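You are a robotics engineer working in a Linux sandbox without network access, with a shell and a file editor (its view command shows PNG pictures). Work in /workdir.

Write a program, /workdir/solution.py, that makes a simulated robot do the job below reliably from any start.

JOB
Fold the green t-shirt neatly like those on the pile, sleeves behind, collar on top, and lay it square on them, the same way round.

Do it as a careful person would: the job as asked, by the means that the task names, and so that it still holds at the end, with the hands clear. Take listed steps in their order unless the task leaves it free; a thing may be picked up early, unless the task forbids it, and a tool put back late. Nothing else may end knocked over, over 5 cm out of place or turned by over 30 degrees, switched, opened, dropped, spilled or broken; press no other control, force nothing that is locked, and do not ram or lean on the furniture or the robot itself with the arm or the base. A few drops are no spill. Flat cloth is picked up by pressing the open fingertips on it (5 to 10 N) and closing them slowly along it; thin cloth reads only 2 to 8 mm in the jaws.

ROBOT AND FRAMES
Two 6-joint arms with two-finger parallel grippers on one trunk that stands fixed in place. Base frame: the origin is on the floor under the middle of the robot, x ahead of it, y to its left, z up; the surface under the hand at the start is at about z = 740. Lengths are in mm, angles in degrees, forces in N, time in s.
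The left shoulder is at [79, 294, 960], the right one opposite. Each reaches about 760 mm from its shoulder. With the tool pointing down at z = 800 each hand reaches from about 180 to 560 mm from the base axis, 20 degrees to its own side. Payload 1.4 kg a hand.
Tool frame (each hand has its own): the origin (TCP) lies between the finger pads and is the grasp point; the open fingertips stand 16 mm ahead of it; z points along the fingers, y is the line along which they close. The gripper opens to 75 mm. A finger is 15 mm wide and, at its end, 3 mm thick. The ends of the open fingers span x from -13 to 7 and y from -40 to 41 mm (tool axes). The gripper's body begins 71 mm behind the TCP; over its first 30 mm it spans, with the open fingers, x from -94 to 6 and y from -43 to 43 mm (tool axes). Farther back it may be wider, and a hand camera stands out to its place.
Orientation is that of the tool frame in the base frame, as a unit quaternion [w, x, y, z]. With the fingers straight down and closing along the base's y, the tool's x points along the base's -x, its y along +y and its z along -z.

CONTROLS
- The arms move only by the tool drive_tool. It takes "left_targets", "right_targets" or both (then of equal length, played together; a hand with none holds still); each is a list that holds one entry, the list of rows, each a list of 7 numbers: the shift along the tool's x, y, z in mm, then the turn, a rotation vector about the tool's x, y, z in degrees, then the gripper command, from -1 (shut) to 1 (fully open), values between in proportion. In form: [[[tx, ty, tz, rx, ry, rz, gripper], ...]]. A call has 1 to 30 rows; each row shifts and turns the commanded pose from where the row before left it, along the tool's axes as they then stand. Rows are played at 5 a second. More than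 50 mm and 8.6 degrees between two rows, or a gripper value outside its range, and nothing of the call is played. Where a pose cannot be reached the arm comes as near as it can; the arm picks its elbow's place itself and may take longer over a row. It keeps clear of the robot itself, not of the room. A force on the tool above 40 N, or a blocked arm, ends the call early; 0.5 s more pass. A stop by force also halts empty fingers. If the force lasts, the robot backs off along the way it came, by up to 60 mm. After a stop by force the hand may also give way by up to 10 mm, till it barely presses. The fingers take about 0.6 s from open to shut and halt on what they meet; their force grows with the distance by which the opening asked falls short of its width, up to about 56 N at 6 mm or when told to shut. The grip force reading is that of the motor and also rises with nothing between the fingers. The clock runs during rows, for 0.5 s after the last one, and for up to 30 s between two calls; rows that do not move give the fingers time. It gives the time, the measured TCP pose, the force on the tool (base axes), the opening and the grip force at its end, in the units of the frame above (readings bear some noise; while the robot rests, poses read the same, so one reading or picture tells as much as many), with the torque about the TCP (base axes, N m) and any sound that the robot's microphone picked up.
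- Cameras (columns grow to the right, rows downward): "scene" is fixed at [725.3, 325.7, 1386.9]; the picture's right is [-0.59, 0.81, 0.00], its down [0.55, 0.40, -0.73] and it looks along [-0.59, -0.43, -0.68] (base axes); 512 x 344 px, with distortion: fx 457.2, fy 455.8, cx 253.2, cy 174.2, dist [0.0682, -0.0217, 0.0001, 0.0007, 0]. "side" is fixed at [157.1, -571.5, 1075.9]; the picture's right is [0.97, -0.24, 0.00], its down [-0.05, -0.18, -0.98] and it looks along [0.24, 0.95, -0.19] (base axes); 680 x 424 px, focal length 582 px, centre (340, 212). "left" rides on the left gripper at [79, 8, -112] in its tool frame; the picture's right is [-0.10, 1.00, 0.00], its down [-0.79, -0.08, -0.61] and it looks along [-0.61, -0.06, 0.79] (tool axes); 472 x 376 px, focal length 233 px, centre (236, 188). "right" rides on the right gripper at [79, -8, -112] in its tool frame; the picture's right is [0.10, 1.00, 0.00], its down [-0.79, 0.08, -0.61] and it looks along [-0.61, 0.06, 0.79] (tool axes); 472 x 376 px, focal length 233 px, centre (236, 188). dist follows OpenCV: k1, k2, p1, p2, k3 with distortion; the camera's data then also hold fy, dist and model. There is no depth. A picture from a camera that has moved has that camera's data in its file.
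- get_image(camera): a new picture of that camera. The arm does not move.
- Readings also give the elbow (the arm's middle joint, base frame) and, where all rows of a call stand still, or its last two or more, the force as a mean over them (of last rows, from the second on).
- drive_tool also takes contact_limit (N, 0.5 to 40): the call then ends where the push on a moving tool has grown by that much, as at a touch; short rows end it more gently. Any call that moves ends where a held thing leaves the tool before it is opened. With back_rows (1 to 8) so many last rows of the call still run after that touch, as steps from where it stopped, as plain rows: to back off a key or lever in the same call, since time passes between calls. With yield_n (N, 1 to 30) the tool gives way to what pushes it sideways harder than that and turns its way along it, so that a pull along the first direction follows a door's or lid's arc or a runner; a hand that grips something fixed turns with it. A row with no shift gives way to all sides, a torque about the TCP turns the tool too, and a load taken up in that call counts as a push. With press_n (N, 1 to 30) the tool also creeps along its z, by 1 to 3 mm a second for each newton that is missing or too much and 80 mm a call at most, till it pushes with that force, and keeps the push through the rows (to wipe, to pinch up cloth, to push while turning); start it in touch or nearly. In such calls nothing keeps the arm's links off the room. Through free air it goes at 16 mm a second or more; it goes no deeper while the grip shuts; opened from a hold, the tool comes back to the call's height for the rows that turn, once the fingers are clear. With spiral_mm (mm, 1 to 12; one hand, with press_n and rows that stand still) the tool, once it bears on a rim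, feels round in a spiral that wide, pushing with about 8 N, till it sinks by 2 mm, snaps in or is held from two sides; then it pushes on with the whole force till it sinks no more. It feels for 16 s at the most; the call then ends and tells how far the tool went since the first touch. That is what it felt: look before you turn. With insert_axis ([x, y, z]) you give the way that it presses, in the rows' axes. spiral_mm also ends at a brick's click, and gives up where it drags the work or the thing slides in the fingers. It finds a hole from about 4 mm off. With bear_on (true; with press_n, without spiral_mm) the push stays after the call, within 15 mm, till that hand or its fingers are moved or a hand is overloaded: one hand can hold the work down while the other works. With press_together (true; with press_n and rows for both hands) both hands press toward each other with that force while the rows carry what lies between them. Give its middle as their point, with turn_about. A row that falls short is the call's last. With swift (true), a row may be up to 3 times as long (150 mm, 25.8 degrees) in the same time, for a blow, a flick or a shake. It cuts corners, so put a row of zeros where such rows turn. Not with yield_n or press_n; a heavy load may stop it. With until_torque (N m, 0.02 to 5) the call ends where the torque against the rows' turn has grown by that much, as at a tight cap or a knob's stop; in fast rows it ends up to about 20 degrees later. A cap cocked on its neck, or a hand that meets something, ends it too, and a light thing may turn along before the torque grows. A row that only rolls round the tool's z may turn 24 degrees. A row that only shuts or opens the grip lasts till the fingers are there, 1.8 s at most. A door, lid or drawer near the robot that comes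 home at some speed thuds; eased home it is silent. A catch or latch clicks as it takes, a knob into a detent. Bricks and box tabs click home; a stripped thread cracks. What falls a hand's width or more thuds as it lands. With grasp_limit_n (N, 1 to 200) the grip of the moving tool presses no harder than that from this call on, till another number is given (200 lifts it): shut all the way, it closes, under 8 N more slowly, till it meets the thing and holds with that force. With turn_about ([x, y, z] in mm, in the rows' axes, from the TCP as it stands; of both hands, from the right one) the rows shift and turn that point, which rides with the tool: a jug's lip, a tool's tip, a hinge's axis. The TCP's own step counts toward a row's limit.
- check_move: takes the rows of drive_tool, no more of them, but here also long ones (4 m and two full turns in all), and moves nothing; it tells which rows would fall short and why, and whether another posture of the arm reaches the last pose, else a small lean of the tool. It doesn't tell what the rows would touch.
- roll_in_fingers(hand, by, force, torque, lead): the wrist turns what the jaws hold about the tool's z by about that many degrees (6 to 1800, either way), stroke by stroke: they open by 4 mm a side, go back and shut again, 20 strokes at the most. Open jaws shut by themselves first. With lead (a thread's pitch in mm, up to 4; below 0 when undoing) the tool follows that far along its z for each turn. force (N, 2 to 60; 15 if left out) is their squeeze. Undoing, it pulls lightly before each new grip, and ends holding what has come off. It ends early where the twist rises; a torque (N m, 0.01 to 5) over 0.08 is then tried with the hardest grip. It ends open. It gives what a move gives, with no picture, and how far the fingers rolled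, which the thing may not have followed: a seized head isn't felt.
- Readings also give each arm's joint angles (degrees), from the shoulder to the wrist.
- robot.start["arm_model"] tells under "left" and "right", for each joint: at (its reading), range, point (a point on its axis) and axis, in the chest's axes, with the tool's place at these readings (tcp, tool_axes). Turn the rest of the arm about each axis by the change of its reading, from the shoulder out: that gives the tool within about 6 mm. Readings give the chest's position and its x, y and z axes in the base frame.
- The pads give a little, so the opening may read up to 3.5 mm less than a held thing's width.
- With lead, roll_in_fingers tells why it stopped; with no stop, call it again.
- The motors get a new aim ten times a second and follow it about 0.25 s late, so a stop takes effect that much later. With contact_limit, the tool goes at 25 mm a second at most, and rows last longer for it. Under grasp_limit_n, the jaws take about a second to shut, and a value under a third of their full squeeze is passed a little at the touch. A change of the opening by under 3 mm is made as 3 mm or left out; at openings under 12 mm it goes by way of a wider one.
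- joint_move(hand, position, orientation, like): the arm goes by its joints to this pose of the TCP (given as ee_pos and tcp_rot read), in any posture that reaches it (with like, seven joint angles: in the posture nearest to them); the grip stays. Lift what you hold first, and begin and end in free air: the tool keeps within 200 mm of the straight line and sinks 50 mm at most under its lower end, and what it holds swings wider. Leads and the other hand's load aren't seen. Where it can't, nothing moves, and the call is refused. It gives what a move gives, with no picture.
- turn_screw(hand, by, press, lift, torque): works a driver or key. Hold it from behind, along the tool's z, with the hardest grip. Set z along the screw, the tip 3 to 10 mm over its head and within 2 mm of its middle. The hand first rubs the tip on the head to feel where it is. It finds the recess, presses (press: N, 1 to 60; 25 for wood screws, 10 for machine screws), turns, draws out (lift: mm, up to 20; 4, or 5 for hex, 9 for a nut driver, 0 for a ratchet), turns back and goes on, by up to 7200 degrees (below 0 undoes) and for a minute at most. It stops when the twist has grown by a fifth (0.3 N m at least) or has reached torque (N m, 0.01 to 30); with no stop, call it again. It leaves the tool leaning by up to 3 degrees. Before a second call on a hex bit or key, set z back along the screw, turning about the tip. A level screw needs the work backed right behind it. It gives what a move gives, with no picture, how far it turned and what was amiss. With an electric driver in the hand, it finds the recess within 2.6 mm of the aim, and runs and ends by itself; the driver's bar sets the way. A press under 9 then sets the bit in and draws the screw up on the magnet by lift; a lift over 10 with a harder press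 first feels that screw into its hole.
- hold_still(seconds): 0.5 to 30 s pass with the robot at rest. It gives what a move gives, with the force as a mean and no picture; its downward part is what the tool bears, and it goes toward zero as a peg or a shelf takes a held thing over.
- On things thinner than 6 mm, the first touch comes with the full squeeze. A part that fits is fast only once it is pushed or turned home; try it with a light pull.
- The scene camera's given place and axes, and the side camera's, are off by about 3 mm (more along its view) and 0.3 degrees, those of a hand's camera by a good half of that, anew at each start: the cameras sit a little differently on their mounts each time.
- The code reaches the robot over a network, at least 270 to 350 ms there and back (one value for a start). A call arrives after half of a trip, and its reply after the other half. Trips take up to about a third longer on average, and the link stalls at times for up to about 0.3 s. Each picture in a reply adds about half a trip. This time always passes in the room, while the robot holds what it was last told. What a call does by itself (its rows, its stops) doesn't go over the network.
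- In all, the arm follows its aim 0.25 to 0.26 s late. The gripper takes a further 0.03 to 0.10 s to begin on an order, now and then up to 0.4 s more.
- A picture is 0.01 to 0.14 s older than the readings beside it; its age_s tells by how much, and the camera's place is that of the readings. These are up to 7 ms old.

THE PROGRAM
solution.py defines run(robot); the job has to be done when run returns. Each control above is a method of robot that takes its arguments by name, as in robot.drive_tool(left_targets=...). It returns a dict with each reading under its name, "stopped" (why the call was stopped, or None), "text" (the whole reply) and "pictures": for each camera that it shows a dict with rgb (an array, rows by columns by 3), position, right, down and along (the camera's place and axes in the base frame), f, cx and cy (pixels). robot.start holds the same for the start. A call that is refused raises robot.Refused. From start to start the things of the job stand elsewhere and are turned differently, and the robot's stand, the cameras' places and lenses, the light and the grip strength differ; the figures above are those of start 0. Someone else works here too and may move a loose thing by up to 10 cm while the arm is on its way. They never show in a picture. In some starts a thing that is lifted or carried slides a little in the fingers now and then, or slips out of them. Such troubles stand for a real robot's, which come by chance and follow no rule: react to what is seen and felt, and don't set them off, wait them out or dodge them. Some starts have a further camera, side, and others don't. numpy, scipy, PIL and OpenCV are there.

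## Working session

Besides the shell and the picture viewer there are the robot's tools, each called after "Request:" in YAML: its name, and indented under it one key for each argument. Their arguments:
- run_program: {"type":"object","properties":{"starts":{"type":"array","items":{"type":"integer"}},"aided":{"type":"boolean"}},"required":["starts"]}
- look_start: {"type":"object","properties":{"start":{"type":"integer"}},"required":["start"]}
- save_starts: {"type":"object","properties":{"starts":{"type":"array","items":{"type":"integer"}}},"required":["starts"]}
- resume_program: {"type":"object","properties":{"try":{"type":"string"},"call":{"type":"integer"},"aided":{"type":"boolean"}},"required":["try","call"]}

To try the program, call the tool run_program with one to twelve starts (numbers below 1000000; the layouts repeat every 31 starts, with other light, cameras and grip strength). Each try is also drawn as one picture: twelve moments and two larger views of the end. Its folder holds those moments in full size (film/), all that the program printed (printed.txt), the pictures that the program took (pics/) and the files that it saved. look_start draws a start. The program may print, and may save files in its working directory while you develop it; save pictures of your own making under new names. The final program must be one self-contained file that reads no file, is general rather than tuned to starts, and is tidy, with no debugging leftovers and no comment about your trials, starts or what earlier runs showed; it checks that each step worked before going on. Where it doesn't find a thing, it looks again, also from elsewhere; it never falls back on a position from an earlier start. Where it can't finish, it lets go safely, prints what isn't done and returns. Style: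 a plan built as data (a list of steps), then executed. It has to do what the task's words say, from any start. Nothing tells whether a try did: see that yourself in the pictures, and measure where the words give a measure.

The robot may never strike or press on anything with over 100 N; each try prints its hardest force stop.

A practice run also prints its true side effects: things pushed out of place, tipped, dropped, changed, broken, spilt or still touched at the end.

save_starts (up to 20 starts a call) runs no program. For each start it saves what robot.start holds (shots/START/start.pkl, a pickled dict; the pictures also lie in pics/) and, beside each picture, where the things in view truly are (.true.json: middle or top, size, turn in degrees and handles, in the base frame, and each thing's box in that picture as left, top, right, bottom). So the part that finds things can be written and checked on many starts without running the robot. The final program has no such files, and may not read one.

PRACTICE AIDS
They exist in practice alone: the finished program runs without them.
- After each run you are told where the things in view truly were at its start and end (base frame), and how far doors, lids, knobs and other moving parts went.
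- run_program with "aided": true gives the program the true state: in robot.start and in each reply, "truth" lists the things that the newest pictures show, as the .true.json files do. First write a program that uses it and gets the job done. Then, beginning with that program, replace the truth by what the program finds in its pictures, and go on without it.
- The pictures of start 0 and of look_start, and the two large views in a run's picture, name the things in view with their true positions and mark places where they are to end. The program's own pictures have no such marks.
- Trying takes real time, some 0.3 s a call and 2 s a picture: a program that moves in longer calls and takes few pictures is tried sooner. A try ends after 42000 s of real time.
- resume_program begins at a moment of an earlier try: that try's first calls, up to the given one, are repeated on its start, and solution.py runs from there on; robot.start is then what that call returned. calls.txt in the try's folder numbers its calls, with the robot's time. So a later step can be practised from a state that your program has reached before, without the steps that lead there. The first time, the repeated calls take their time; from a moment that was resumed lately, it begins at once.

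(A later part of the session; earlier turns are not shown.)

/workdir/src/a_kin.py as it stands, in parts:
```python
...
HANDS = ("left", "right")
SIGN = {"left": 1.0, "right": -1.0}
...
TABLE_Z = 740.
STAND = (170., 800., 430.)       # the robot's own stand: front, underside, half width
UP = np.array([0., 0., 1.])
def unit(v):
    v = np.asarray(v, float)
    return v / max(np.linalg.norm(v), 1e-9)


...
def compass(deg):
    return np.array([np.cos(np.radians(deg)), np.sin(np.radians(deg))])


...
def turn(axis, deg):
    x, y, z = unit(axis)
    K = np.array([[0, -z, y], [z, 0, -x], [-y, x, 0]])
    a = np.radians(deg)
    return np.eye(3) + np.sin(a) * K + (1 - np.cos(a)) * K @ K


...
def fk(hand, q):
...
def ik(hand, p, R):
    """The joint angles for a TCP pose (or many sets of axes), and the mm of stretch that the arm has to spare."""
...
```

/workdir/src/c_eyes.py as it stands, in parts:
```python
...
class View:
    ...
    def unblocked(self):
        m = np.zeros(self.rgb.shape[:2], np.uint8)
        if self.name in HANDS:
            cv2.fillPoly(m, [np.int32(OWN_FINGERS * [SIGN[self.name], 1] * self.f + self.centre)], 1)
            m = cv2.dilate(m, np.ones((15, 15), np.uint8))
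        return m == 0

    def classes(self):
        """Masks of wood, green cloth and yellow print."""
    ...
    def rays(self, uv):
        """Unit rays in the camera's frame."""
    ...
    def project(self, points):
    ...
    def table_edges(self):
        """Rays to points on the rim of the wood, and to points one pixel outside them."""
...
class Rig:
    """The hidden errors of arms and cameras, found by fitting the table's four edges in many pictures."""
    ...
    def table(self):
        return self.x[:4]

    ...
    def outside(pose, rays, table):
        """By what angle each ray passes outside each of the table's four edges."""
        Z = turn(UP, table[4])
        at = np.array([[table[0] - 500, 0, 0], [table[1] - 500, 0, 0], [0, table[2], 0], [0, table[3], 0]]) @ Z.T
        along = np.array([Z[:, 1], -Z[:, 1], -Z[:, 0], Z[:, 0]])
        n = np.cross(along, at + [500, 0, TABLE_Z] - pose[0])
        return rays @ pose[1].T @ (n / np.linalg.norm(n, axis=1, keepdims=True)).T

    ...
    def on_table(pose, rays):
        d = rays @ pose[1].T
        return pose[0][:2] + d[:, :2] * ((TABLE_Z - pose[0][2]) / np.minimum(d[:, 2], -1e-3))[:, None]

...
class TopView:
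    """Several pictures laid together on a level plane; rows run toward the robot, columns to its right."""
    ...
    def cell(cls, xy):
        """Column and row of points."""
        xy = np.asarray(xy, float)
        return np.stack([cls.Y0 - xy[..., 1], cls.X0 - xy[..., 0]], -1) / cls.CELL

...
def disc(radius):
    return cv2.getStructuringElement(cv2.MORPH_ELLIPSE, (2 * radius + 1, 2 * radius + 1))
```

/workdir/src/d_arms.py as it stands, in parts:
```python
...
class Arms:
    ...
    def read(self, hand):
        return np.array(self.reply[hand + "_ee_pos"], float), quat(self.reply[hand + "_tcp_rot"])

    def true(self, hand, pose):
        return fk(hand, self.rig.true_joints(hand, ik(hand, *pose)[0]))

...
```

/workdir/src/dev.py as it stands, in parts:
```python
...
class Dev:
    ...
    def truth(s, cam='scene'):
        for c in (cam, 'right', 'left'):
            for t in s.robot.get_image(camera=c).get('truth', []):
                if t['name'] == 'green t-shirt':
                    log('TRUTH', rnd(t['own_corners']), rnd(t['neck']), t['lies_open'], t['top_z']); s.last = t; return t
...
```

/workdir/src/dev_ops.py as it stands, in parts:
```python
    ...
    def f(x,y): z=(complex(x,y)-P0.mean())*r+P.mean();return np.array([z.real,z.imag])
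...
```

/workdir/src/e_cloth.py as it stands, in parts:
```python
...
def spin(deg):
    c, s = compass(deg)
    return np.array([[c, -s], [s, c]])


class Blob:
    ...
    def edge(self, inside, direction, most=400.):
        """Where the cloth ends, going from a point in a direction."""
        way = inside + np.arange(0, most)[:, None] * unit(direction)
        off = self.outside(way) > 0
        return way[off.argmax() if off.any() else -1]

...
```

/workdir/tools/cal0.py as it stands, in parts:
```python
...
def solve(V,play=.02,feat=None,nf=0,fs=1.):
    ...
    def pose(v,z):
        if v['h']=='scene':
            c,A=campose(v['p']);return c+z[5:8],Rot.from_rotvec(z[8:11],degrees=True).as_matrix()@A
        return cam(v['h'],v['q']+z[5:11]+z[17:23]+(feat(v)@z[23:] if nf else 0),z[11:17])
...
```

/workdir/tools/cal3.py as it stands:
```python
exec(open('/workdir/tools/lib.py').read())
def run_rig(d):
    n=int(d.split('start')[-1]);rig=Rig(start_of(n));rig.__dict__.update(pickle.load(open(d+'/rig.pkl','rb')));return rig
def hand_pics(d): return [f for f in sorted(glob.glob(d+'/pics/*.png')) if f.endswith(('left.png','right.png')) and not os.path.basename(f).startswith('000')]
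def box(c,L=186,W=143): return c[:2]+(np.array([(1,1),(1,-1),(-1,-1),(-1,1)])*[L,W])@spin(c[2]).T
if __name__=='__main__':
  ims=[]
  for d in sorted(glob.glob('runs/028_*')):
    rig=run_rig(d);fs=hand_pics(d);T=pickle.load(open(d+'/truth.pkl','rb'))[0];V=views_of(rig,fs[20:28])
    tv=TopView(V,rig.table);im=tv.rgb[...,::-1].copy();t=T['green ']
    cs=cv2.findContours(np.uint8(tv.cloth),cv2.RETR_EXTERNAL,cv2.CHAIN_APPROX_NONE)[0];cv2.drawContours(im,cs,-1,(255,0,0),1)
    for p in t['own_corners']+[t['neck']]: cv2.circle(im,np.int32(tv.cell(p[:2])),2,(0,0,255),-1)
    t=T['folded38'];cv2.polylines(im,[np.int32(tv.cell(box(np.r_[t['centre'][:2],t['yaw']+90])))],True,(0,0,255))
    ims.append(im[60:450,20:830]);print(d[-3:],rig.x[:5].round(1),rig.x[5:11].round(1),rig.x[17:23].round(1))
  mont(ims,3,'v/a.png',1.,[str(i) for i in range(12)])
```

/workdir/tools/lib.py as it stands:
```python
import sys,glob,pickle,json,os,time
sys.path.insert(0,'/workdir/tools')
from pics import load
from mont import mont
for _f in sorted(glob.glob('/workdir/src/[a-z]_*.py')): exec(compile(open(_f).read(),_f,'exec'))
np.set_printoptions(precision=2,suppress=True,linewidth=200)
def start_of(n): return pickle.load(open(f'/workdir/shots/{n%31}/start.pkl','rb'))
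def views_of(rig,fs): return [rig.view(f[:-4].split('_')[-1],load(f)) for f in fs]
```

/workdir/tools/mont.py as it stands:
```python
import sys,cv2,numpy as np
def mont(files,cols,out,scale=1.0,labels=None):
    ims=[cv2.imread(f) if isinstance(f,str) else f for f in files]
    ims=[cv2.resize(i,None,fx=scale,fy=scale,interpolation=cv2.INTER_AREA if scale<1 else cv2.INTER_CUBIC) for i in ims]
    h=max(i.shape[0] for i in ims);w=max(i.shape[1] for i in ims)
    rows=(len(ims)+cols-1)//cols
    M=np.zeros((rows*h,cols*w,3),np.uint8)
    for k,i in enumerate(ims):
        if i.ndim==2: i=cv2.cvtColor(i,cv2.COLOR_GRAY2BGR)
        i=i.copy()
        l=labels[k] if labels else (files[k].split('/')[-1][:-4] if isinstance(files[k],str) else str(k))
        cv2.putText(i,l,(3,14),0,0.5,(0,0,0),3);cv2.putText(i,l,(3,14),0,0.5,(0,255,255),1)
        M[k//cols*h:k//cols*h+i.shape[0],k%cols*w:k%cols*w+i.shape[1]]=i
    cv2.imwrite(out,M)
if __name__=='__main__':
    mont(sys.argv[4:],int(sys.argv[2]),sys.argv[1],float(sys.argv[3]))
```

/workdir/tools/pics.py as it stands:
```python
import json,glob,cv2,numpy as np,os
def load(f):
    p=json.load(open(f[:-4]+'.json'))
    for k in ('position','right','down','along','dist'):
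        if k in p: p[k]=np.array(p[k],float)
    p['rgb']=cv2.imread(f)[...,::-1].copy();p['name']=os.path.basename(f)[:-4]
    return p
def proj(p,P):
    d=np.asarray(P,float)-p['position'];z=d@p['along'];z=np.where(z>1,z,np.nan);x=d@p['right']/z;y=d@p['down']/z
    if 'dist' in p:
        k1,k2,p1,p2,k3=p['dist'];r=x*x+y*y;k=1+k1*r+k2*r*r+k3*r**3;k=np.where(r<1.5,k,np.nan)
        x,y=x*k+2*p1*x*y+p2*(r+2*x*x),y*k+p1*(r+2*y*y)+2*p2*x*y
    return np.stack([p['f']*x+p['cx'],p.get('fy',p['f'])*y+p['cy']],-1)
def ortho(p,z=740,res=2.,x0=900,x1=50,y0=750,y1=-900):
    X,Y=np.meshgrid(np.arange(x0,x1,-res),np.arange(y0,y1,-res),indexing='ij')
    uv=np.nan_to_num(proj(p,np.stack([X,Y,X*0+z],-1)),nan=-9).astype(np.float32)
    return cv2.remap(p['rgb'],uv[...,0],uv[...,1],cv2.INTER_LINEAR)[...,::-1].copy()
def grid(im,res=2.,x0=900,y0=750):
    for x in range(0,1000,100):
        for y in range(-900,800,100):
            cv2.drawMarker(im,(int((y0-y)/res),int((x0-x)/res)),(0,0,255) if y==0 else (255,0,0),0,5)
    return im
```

View /workdir/v/a.png

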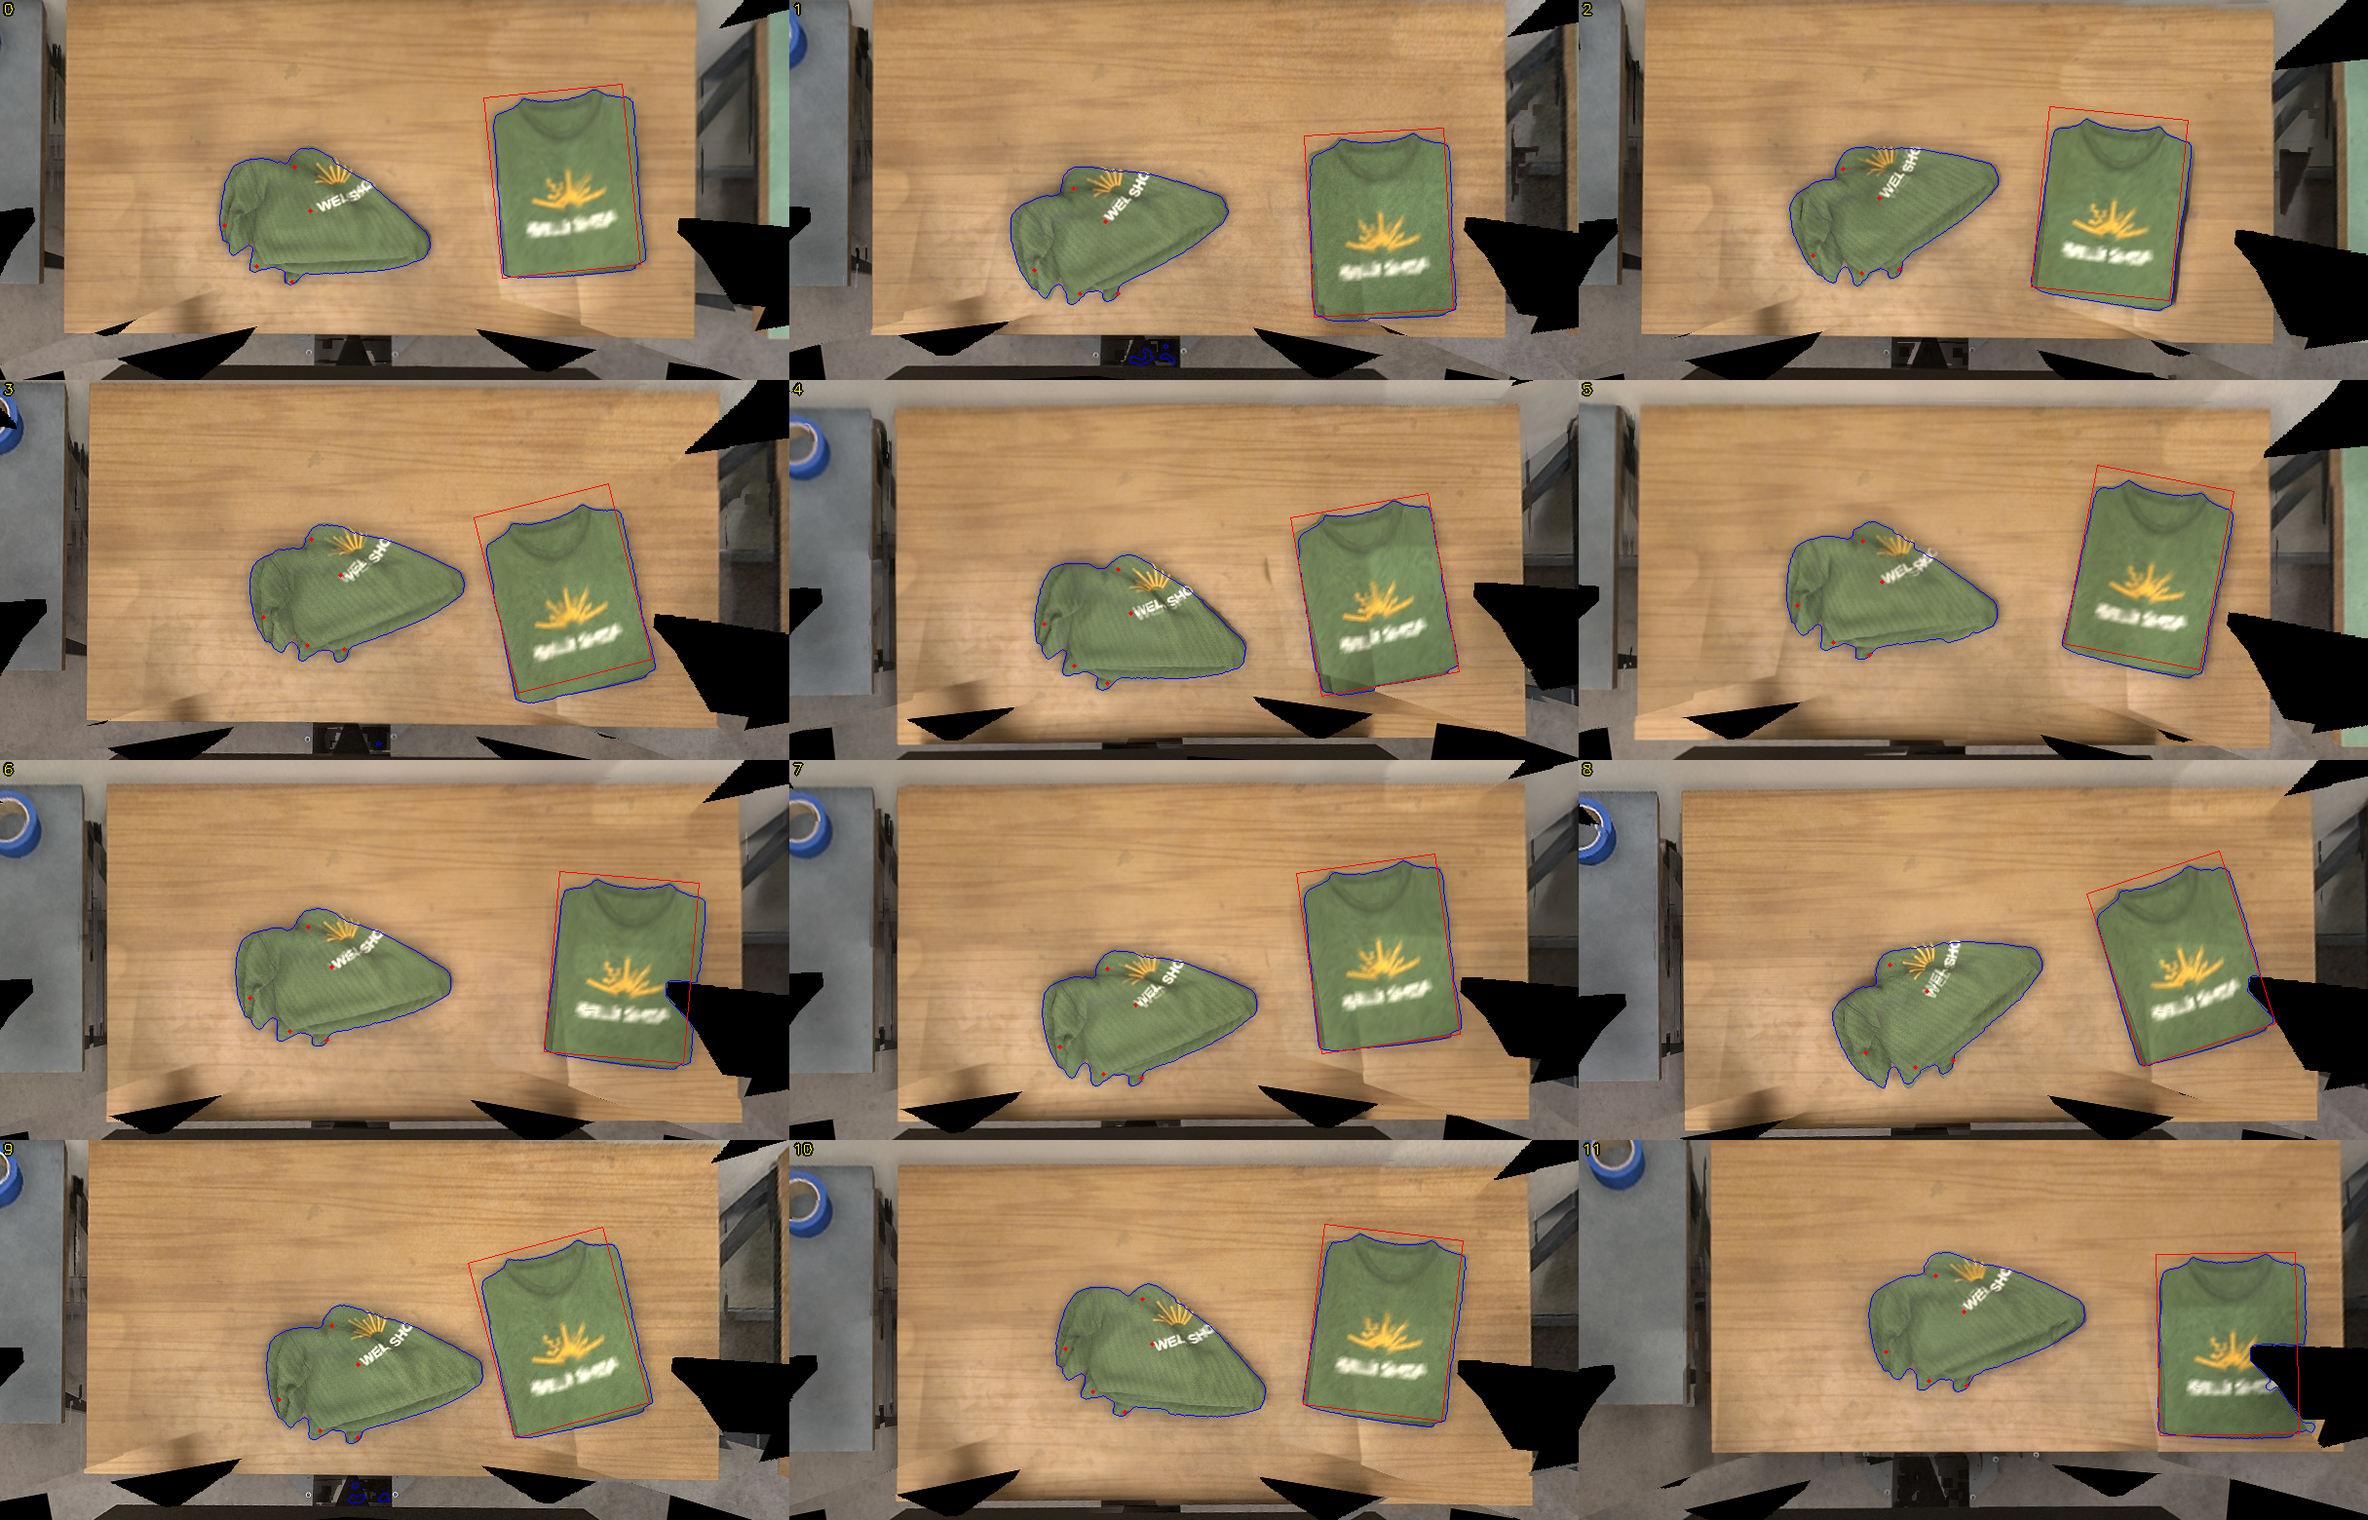

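```bash
cd /workdir; cat > tools/cal4.py <<'E'
exec(open('/workdir/tools/cal3.py').read().split("if __name__")[0])
data=[]
for d in sorted(glob.glob('runs/028_*')):
    rig=run_rig(d);fs=hand_pics(d)[:28]+sorted(glob.glob(d+'/pics/*scene.png'))[-2:-1];V=views_of(rig,fs);rec=[]
    left=round(rig.x[3]/50)*50;near=np.ceil(rig.x[0]/50-.05)*50;tab=np.array([near,near+700,left-1300,left,0.])
    for v in V:
        dd,e=v.table_edges()
        if len(dd)<5: continue
        r=v.f[0]*rig.outside(v.pose,dd,rig.x[:5]);facing=v.f[0]*rig.outside(v.pose,e,rig.x[:5])-r
        miss=np.abs(r)+1e3*(facing<.5*np.abs(facing).max());edge=miss.argmin(1);m=miss.min(1)
        spot=rig.on_table(v.pose,dd);passing=spot+(v.pose[0][:2]-spot)*(STAND[1]-TABLE_Z)/(v.pose[0][2]-TABLE_Z)
        hid=(passing[:,0]<STAND[0]+18)&(np.abs(passing[:,1])<STAND[2]+20);k=(m<1.5)&~hid
        q=None
        if v.name in HANDS: R=v.told[1]@rig.mount[v.name][1].T;q=ik(v.name,v.told[0]-R@rig.mount[v.name][0],R)[0]
        rec.append(dict(name=v.name,q=q,rays=dd[k],edge=edge[k],f=v.f[0],told=v.told))
    data.append(dict(d=d,tab=tab,x=rig.x,mount=rig.mount,views=rec))
    print(d,tab,[np.bincount(r['edge'],minlength=4).tolist() for r in rec if r['name']=='scene'],sum(len(r['edge']) for r in rec))
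pickle.dump(data,open('/tmp/cal.pkl','wb'))
E
python3 tools/cal4.py; cat runs/028_start310/pics/*[0-9]_left.json | head -c 600; python3 -c "
import pickle;s=pickle.load(open('/workdir/shots/3/start.pkl','rb'));print({k:v for k,v in s.items() if 'chest' in k}); print(s['arm_model']['left'])"
```

```text
runs/028_start310 [ 200.  900. -700.  600.    0.] [[29, 0, 0, 0]] 1809
runs/028_start311 [ 200.  900. -750.  550.    0.] [[45, 0, 34, 0]] 1873
runs/028_start312 [ 200.  900. -700.  600.    0.] [[17, 0, 0, 0]] 1710
runs/028_start313 [ 200.  900. -750.  550.    0.] [[0, 0, 0, 34]] 1792
runs/028_start314 [ 150.  850. -800.  500.    0.] [[5, 0, 0, 0]] 1323
runs/028_start315 [ 150.  850. -700.  600.    0.] [[2, 0, 0, 9]] 1250
runs/028_start316 [ 150.  850. -800.  500.    0.] [[0, 0, 0, 18]] 1375
runs/028_start317 [ 150.  850. -800.  500.    0.] [[5, 0, 26, 0]] 1399
runs/028_start318 [ 150.  850. -800.  500.    0.] [[0, 0, 0, 0]] 1331
runs/028_start319 [ 200.  900. -750.  550.    0.] [[74, 0, 0, 5]] 1917
runs/028_start320 [ 150.  850. -800.  500.    0.] [[0, 0, 22, 0]] 1336
runs/028_start321 [ 250.  950. -850.  450.    0.] [[82, 0, 0, 0]] 1744
{"position": [247.7, 227.6, 1082.6], "right": [0.1016, 0.9947, -0.0099], "down": [0.7895, -0.0747, 0.6092], "along": [0.6053, -0.0697, -0.793], "f": 233.4, "cx": 236.0, "cy": 188.0, "age_s": 0.106}{"position": [240.0, 306.1, 1159.3], "right": [0.0916, 0.9953, 0.0306], "down": [0.5454, -0.0759, 0.8348], "along": [0.8331, -0.0598, -0.5498], "f": 233.4, "cx": 236.0, "cy": 188.0, "age_s": 0.106}{"position": [446.6, 405.4, 1162.0], "right": [0.9498, -0.0847, 0.3014], "down": [-0.2885, -0.6104, 0.7377], "along": [0.1216, -0.7875, -0.6041], "f": 233.4, "cx": 236.0, "cy": 188.0, "age_s": 0.101}{"posit{'chest position': [0.0, -0.1, 960.1], 'chest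 axes': [[1.0, -0.0004, 0.0], [0.0004, 1.0, 0.0], [0.0, 0.0, 1.0]]}
{'at': [31.4, 16.0, 0.0, 88.18, 75.37, 89.45, 31.08], 'range': [[-148.0, 173.0], [-88.0, 118.0], [0.0, 0.0], [2.0, 175.0], [-88.0, 88.0], [2.0, 178.0], [-118.0, 118.0]], 'point': [[60.0, 300.0, -40.9], [77.1, 289.6, 0.0], [77.1, 289.6, 0.0], [139.2, 251.6, 253.8], [354.5, 120.2, 251.9], [388.7, 99.4, 178.3], [355.0, 119.5, 142.6]], 'axis': [[0.0, 0.0, -1.0], [0.521, 0.8536, 0.0], [0.0, 0.0, 0.0], [0.521, 0.8536, 0.0], [0.521, 0.8536, 0.0], [0.8535, -0.521, 0.0079], [-0.0017, 0.0123, 0.9999]], 'slides': [False, False, False, False, False, False, False], 'tcp': [311.3, 118.2, 11.6], 'tool_axes': [[-1.0, 0.0055, -0.0018], [0.0055, 0.9999, -0.0123], [0.0017, -0.0123, -0.9999]]}
```

```bash
cd /workdir; cat > tools/cal5.py <<'E'
exec(open('/workdir/tools/lib.py').read())
data=pickle.load(open('/tmp/cal.pkl','rb'))
NAMES='s2a s2b s2c s3 s3c s4 b4 s5 b5 s6 b6 b1 b2 b3 near far right left z cx cy f b4d b5d'.split()
def torques(h,q):
    p,R=fk(h,q);s=SIGN[h];a2,a3,a4=np.radians(np.cumsum(q[1:4]));Z=turn(UP,-s*q[0])
    arm3=(245*np.sin(a3)-60*np.cos(a3))/250;com=R@np.array([5,0,70.]);ax5=Z@turn([0,1,0],np.degrees(a4))@[-s,0,0];ax6=-s*R[:,2]
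    w=((Z.T@com)[0]+74*np.sin(a4))/150
    t5=np.cross(com,-UP)@ax5/70;t6=np.cross(R@[1.,0,0],-UP)@ax6
    return np.sin(a2),arm3,w,t5,t6
def extra(h,q,dq,S):
    u,a,w,t5,t6=torques(h,q);d=np.tanh(dq/2)
    return np.array([S['b1']*d[0],S['s2a']*u+S['s2b']*a+S['s2c']*w+S['b2']*d[1],S['s3']*a+S['s3c']*w+S['b3']*d[2],S['s4']*w+S['b4']*np.tanh(6*w)+S['b4d']*d[3],S['s5']*t5+S['b5']*np.tanh(5*t5)+S['b5d']*d[4],S['s6']*t6+S['b6']*np.tanh(8*t6)])
def resid(D,v,z,tab,S):
    q=v['q']+z[:6]+extra(v['name'],v['q'],v['dq'],S);p,R=fk(v['name'],q);pl,ax=D['mount'][v['name']]
    pose=(p+R@(pl+z[6:9])+UP*S['z'],R@turn(z[9:],np.linalg.norm(z[9:]))@ax)
    r=v['rays']/v['rays'][:,2:];r=r*[1+S['f']/100,1+S['f']/100,1]+[S['cx']/233,S['cy']/233,0];r/=np.linalg.norm(r,axis=1,keepdims=True)
    return v['f']*Rig.outside(pose,r,tab+[S['near'],S['far'],S['right'],S['left'],0])[np.arange(len(r)),v['edge']]
for D in data:
    last={}
    D['views']=[v for v in D['views'] if v['name'] in HANDS]
    for v in D['views']: v['dq']=v['q']-last.get(v['name'],v['q']);last[v['name']]=v['q'];v['rays']=v['rays'][::2];v['edge']=v['edge'][::2]
def fit(free,S0={},ftab=False,it=5):
    S=dict.fromkeys(NAMES,0.);S.update(S0);n=len(free);m=29;X=[np.r_[np.zeros(5),D['x'][5:29]] for D in data]
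    sp=np.r_[np.full(4,99 if ftab else .01),.3 if ftab else .001,Rig.SPREAD[5:29]*np.tile([2,3,2,1.5,1,1,1,1,1,1,1,1],2)]
    for i in range(it):
        H=np.zeros((n+m*len(data),)*2);g=np.zeros(len(H));H[:n,:n]+=np.eye(n)*.05;g[:n]+=.05*np.array([S[k] for k in free]);all_=[]
        for j,(D,x) in enumerate(zip(data,X)):
            o=n+m*j;H[o:o+m,o:o+m]+=np.diag(sp**-2.);g[o:o+m]+=x/sp**2
            for v in D['views']:
                if len(v['rays'])==0: continue
                u=np.r_[0:5,np.arange(12)+(5 if v['name']=='left' else 17)];z=x[u];r=resid(D,v,z[5:],D['tab']+z[:5],S)
                J=[(resid(D,v,z[5:],D['tab']+z[:5],{**S,k:S[k]+1e-3})-r)*1e3 for k in free]+[(resid(D,v,(z+e)[5:],D['tab']+(z+e)[:5],S)-r)*1e3 for e in np.eye(17)*1e-3]
                J=np.array(J).T;w=1/(1+(r/max(.5,4/2**i))**2)/.5**2;idx=np.r_[np.arange(n),o+u];H[np.ix_(idx,idx)]+=J.T@(J*w[:,None]);g[idx]+=J.T@(w*r);all_.append(r);v['r']=r
        st=np.linalg.solve(H,g)
        for k,s in zip(free,st): S[k]-=s
        X=[x-st[n+m*j:n+m*j+m] for j,x in enumerate(X)]
    a=np.abs(np.concatenate(all_));print('med %.3f p90 %.3f'%(np.median(a),np.percentile(a,90)),{k:round(float(S[k]),2) for k in free});return S,np.array(X)
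if __name__=='__main__':
    S,X=fit(NAMES);print(X[:,5:11].round(1).mean(0),X[:,17:23].mean(0),X[:,5:11].std(0),X[:,11:17].mean(0),X[:,11:17].std(0),X[:,23:29].mean(0))
    S,X=fit([],S,True);print(X[:,:5].round(1))
E
time python3 tools/cal5.py
```

```text
med 0.209 p90 0.736 {'s2a': 0.46, 's2b': -0.75, 's2c': 1.73, 's3': 0.99, 's3c': -2.23, 's4': 2.48, 'b4': -0.3, 's5': -0.31, 'b5': 0.33, 's6': -0.44, 'b6': 0.09, 'b1': -0.11, 'b2': -0.03, 'b3': -0.01, 'near': -10.9, 'far': -13.57, 'right': -1.82, 'left': -0.21, 'z': 1.21, 'cx': -0.15, 'cy': 0.55, 'f': 0.21, 'b4d': -0.01, 'b5d': -0.01}
[ 0.14 -0.3   0.34  0.33  0.35  0.83] [ 0.04  0.28 -0.33  1.25  0.13  1.3 ] [0.44 0.48 0.95 1.68 1.14 2.78] [ 1.25  0.1  -0.78  0.03 -0.03 -0.  ] [1.61 0.9  2.15 0.11 0.11 0.03] [-0.44  0.55  0.92  0.04  0.01 -0.01]
med 0.131 p90 0.368 {}
[[  4.    4.6  -8.3 -11.   -0.6]
 [  2.9   3.2  -0.7   1.6  -0.2]
 [ -3.8  -2.8  -9.  -13.5  -1.6]
 [-13.4 -10.3  -9.2  -9.2  -1. ]
 [  6.2   4.2  17.3  10.8   1.3]
 [ -5.1  -3.9  -5.7  -7.6  -1.7]
 [ -2.4  -0.3  -6.4  -2.2  -0.6]
 [  1.9   3.7   4.2   3.4   0.6]
 [ -4.8  -4.6   8.   12.3   0.9]
 [  2.8   2.3  -8.3  -9.8  -1.1]
 [ -4.7   0.2  -4.   -1.8  -0.4]
 [  0.2   0.   -0.3  -0.3   0. ]]
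real	0m25.623s
user	0m25.763s
sys	0m0.060s
```

```bash
cd /workdir; cat > tools/cal6.py <<'E'
exec(open('/workdir/tools/cal3.py').read().split("if __name__")[0])
data=pickle.load(open('/tmp/cal.pkl','rb'))
P0=np.array([334+193j,448+83j,302+122j,417+260j,537+116j])
for D in data:
    d=D['d'];rig=run_rig(d);T=pickle.load(open(d+'/truth.pkl','rb'))[0];t=T['folded38'];c=np.r_[t['centre'][:2],t['yaw']+90]
    t=T['green '];P=np.array([complex(*p[:2]) for p in t['own_corners']+[t['neck']]]);r=np.vdot(P0-P0.mean(),P-P.mean());r/=abs(r)
    o=-P0.mean()*r+P.mean();D['frames']=[c,np.array([o.real,o.imag,np.degrees(np.angle(r))])];D['logos']=[]
    fs=hand_pics(d)+sorted(glob.glob(d+'/pics/*scene.png'))[-2:-1];out=[[],[]]
    for v in views_of(rig,fs):
        y=v.classes()[2];g=cv2.morphologyEx(np.uint8(v.classes()[1]),cv2.MORPH_CLOSE,disc(6))>0;y&=g;uv=np.argwhere(y)[:,::-1]
        if len(uv)<30: continue
        ray=v.rays(uv);w=ray@v.pose[1].T
        for k,(F,at,z) in enumerate(zip(D['frames'],([-10,0],[522,38]),(779,795))):
            s=(z-v.pose[0][2])/w[:,2];xy=v.pose[0][:2]+w[:,:2]*s[:,None];e=F[:2]+spin(F[2])@at;m=np.linalg.norm(xy-e,axis=1)<110
            ring=v.project(np.array([[*(e+95*compass(a)),z] for a in range(0,360,15)]))
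            if m.sum()<30 or not cv2.remap(np.uint8(v.unblocked()),np.float32(ring[None]),None,cv2.INTER_NEAREST).all(): continue
            wt=s[m]**2*ray[m,2]**3/np.abs(w[m,2]);cen=np.average(xy[m],0,wt);dirn=unit(np.r_[cen,z]-v.pose[0])
            if -dirn[2]<(.7,.85)[k]: continue
            q=None
            if v.name in HANDS: R=v.told[1]@rig.mount[v.name][1].T;q=ik(v.name,v.told[0]-R@rig.mount[v.name][0],R)[0]
            D['logos'].append(dict(k=k,name=v.name,q=q,ray=dirn@v.pose[1]));out[k].append(v.name[0]+str((spin(-F[2])@(cen-F[:2])-at).round().astype(int).tolist()).replace(' ',''))
    print(d[-3:],*out[0],'|',*out[1])
pickle.dump(data,open('/tmp/cal.pkl','wb'))
E
python3 tools/cal6.py
```

```text
310 r[-21,-6] r[-17,-3] r[-19,1] r[-21,-1] r[-20,-5] | l[-7,-1] r[-8,6]
311 | l[-3,17]
312 r[-24,-3] r[-24,1] r[-24,-2] r[-25,-1] | l[-17,17]
313 r[-35,5] r[-34,4] r[-34,9] r[-34,5] | l[-35,10] r[-26,15] r[-24,16]
314 r[-8,7] | l[-12,13] r[-9,0] l[-15,7]
315 r[-30,2] | r[-24,13]
316 r[-21,2] r[-27,9] | l[-20,13] r[-16,18] l[-13,12] r[-18,10]
317 r[-16,6] r[-14,2] r[-16,10] | l[-13,9] r[-12,6] l[-10,4] r[-9,3]
318 r[-18,8] r[-23,25] r[-16,8] r[-16,12] | l[-23,24] r[-13,22] l[-17,20] r[-16,13]
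319 r[-20,2] r[-19,-2] r[-19,4] r[-20,0] | r[-16,1] l[-10,8] r[-14,1]
320 r[-24,2] r[-21,4] r[-28,7] r[-23,3] |
321 r[-16,6] |
```

```bash
cd /workdir; cat > tools/cal7.py <<'E'
exec(open('/workdir/tools/cal3.py').read().split("if __name__")[0])
ims=[]
for d in sorted(glob.glob('runs/028_*')):
    rig=run_rig(d);fs=hand_pics(d);T=pickle.load(open(d+'/truth.pkl','rb'))[0];V=views_of(rig,fs[20:30])
    tv=TopView(V[:8],rig.table);lo=TopView(V[9:],rig.table);t=T['green '];im=cv2.resize(lo.rgb[...,::-1],None,fx=3,fy=3)
    cs=cv2.findContours(cv2.resize(np.uint8(tv.cloth)*255,None,fx=3,fy=3)//128,cv2.RETR_EXTERNAL,cv2.CHAIN_APPROX_NONE)[0];cv2.drawContours(im,cs,-1,(255,0,0),1)
    for p in t['own_corners']: cv2.circle(im,np.int32(tv.cell(p[:2])*3+1),2,(0,0,255),-1)
    c=np.int32(tv.cell(t['own_corners'][0][:2])*3);ims.append(im[c[1]-170:c[1]+110,c[0]-200:c[0]+200])
mont(ims,4,'v/a.png',1.,[str(i) for i in range(12)])
E
python3 tools/cal7.py
```

```text
(no output)
```

View /workdir/v/a.png

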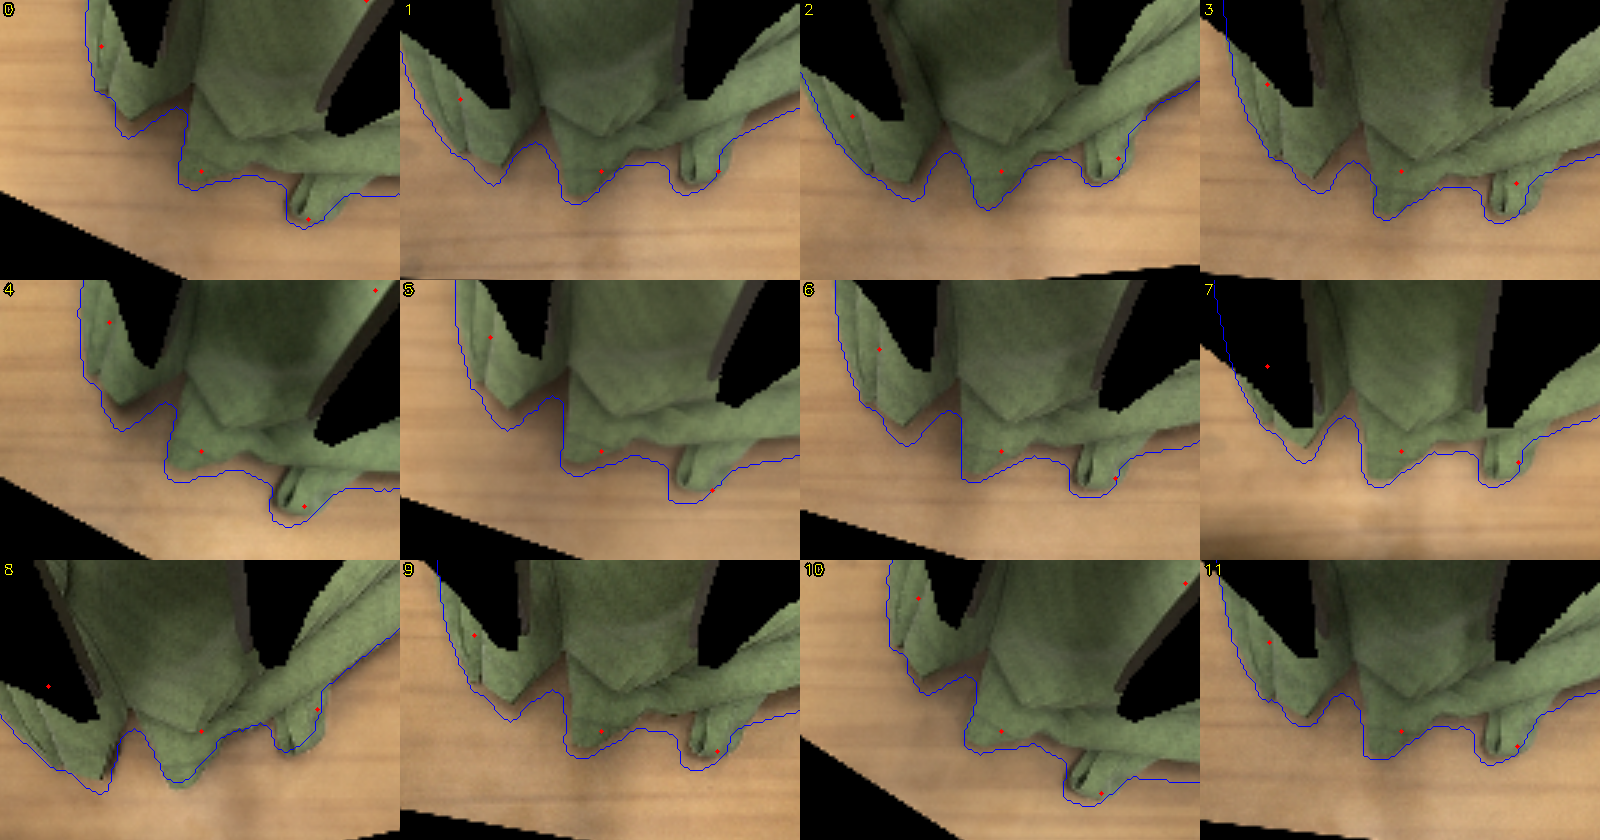

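```bash
cd /workdir
cat > /tmp/l.py <<'E'
import glob,json,numpy as np
P0=np.array([334+193j,448+83j,302+122j,417+260j,537+116j])
for n in range(31):
    T={}
    for f in glob.glob(f'/workdir/shots/{n}/**/*.true.json',recursive=True):
        tr=json.load(open(f))
        if isinstance(tr,dict): tr=[v for v in tr.values() if isinstance(v,list)][0]
        for t in tr: T[t['name'][:6]+(str(int(t['centre'][2])//20) if t['name'].startswith('folded') else '')]=t
    t=T['green '];P=np.array([complex(*p[:2]) for p in t['own_corners']+[t['neck']]]);r=np.vdot(P0-P0.mean(),P-P.mean());r/=abs(r)
    f=lambda z:(z-P0.mean())*r+P.mean();c=lambda z:(int(z.real),int(z.imag));p=T.get('folded38')
    print(n,'rot',int(np.degrees(np.angle(r))),'tip',c(f(370-150j)),'sh',c(f(550+200j)),int(abs(f(550+200j)-(60-300j))),'H1',c(P[0]),'pile',p and (p['centre'][:2],p['yaw']+90))
E
python3 /tmp/l.py
```

```text
0 rot 0 tip (370, -150) sh (550, 200) 700 H1 (334, 193) pile None
1 rot 24 tip (450, -174) sh (470, 218) 661 H1 (277, 124) pile ([423.0, -490.0], 3.0)
2 rot 30 tip (525, -136) sh (500, 256) 709 H1 (319, 140) pile ([462.0, -370.0], -6.0)
3 rot 18 tip (478, -224) sh (538, 164) 667 H1 (336, 90) pile ([451.0, -436.0], 14.0)
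4 rot -3 tip (308, -208) sh (509, 129) 621 H1 (294, 136) pile ([439.0, -482.0], 10.0)
5 rot 5 tip (408, -141) sh (555, 223) 721 H1 (342, 197) pile ([495.0, -450.0], -11.0)
6 rot 10 tip (423, -204) sh (534, 173) 670 H1 (324, 126) pile ([454.0, -556.0], -5.0)
7 rot 18 tip (379, -237) sh (437, 151) 588 H1 (235, 76) pile ([482.0, -489.0], 8.0)
8 rot 35 tip (475, -231) sh (422, 158) 584 H1 (249, 29) pile None
9 rot 14 tip (403, -260) sh (490, 123) 603 H1 (283, 63) pile ([484.0, -427.0], 15.0)
10 rot -7 tip (355, -247) sh (577, 77) 640 H1 (363, 98) pile ([505.0, -499.0], -7.0)
11 rot 17 tip (521, -315) sh (589, 71) 647 H1 (386, 1) pile ([461.0, -612.0], 1.0)
12 rot 24 tip (453, -212) sh (470, 180) 631 H1 (277, 84) pile ([495.0, -426.0], -17.0)
13 rot 24 tip (413, -189) sh (433, 203) 626 H1 (240, 108) pile ([508.0, -455.0], 14.0)
14 rot -8 tip (290, -167) sh (517, 153) 644 H1 (303, 177) pile ([405.0, -431.0], -16.0)
15 rot 37 tip (462, -165) sh (388, 221) 616 H1 (223, 83) pile ([477.0, -406.0], 12.0)
16 rot 22 tip (446, -288) sh (481, 103) 583 H1 (284, 16) pile None
17 rot 8 tip (470, -220) sh (596, 152) 701 H1 (385, 113) pile ([544.0, -422.0], 11.0)
18 rot 23 tip (482, -99) sh (505, 293) 741 H1 (311, 200) pile None
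19 rot 0 tip (337, -139) sh (514, 212) 684 H1 (299, 203) pile ([379.0, -349.0], 2.0)
20 rot 40 tip (460, -147) sh (372, 235) 619 H1 (212, 91) pile None
21 rot 23 tip (468, -260) sh (497, 131) 614 H1 (302, 41) pile ([473.0, -454.0], -4.0)
22 rot -3 tip (311, -243) sh (513, 94) 600 H1 (298, 101) pile ([431.0, -467.0], -10.0)
23 rot 24 tip (537, -188) sh (558, 204) 708 H1 (364, 110) pile ([549.0, -432.0], 10.0)
24 rot 28 tip (406, -72) sh (400, 320) 708 H1 (214, 213) pile ([443.0, -401.0], -16.0)
25 rot 14 tip (494, -180) sh (584, 202) 726 H1 (377, 144) pile None
26 rot 3 tip (444, -310) sh (599, 50) 643 H1 (385, 29) pile None
27 rot 7 tip (436, -162) sh (566, 208) 717 H1 (354, 173) pile None
28 rot 33 tip (519, -313) sh (475, 77) 561 H1 (300, -47) pile ([426.0, -602.0], -2.0)
29 rot 40 tip (519, -137) sh (431, 245) 659 H1 (271, 101) pile None
30 rot 4 tip (460, -235) sh (612, 127) 698 H1 (398, 104) pile None
```

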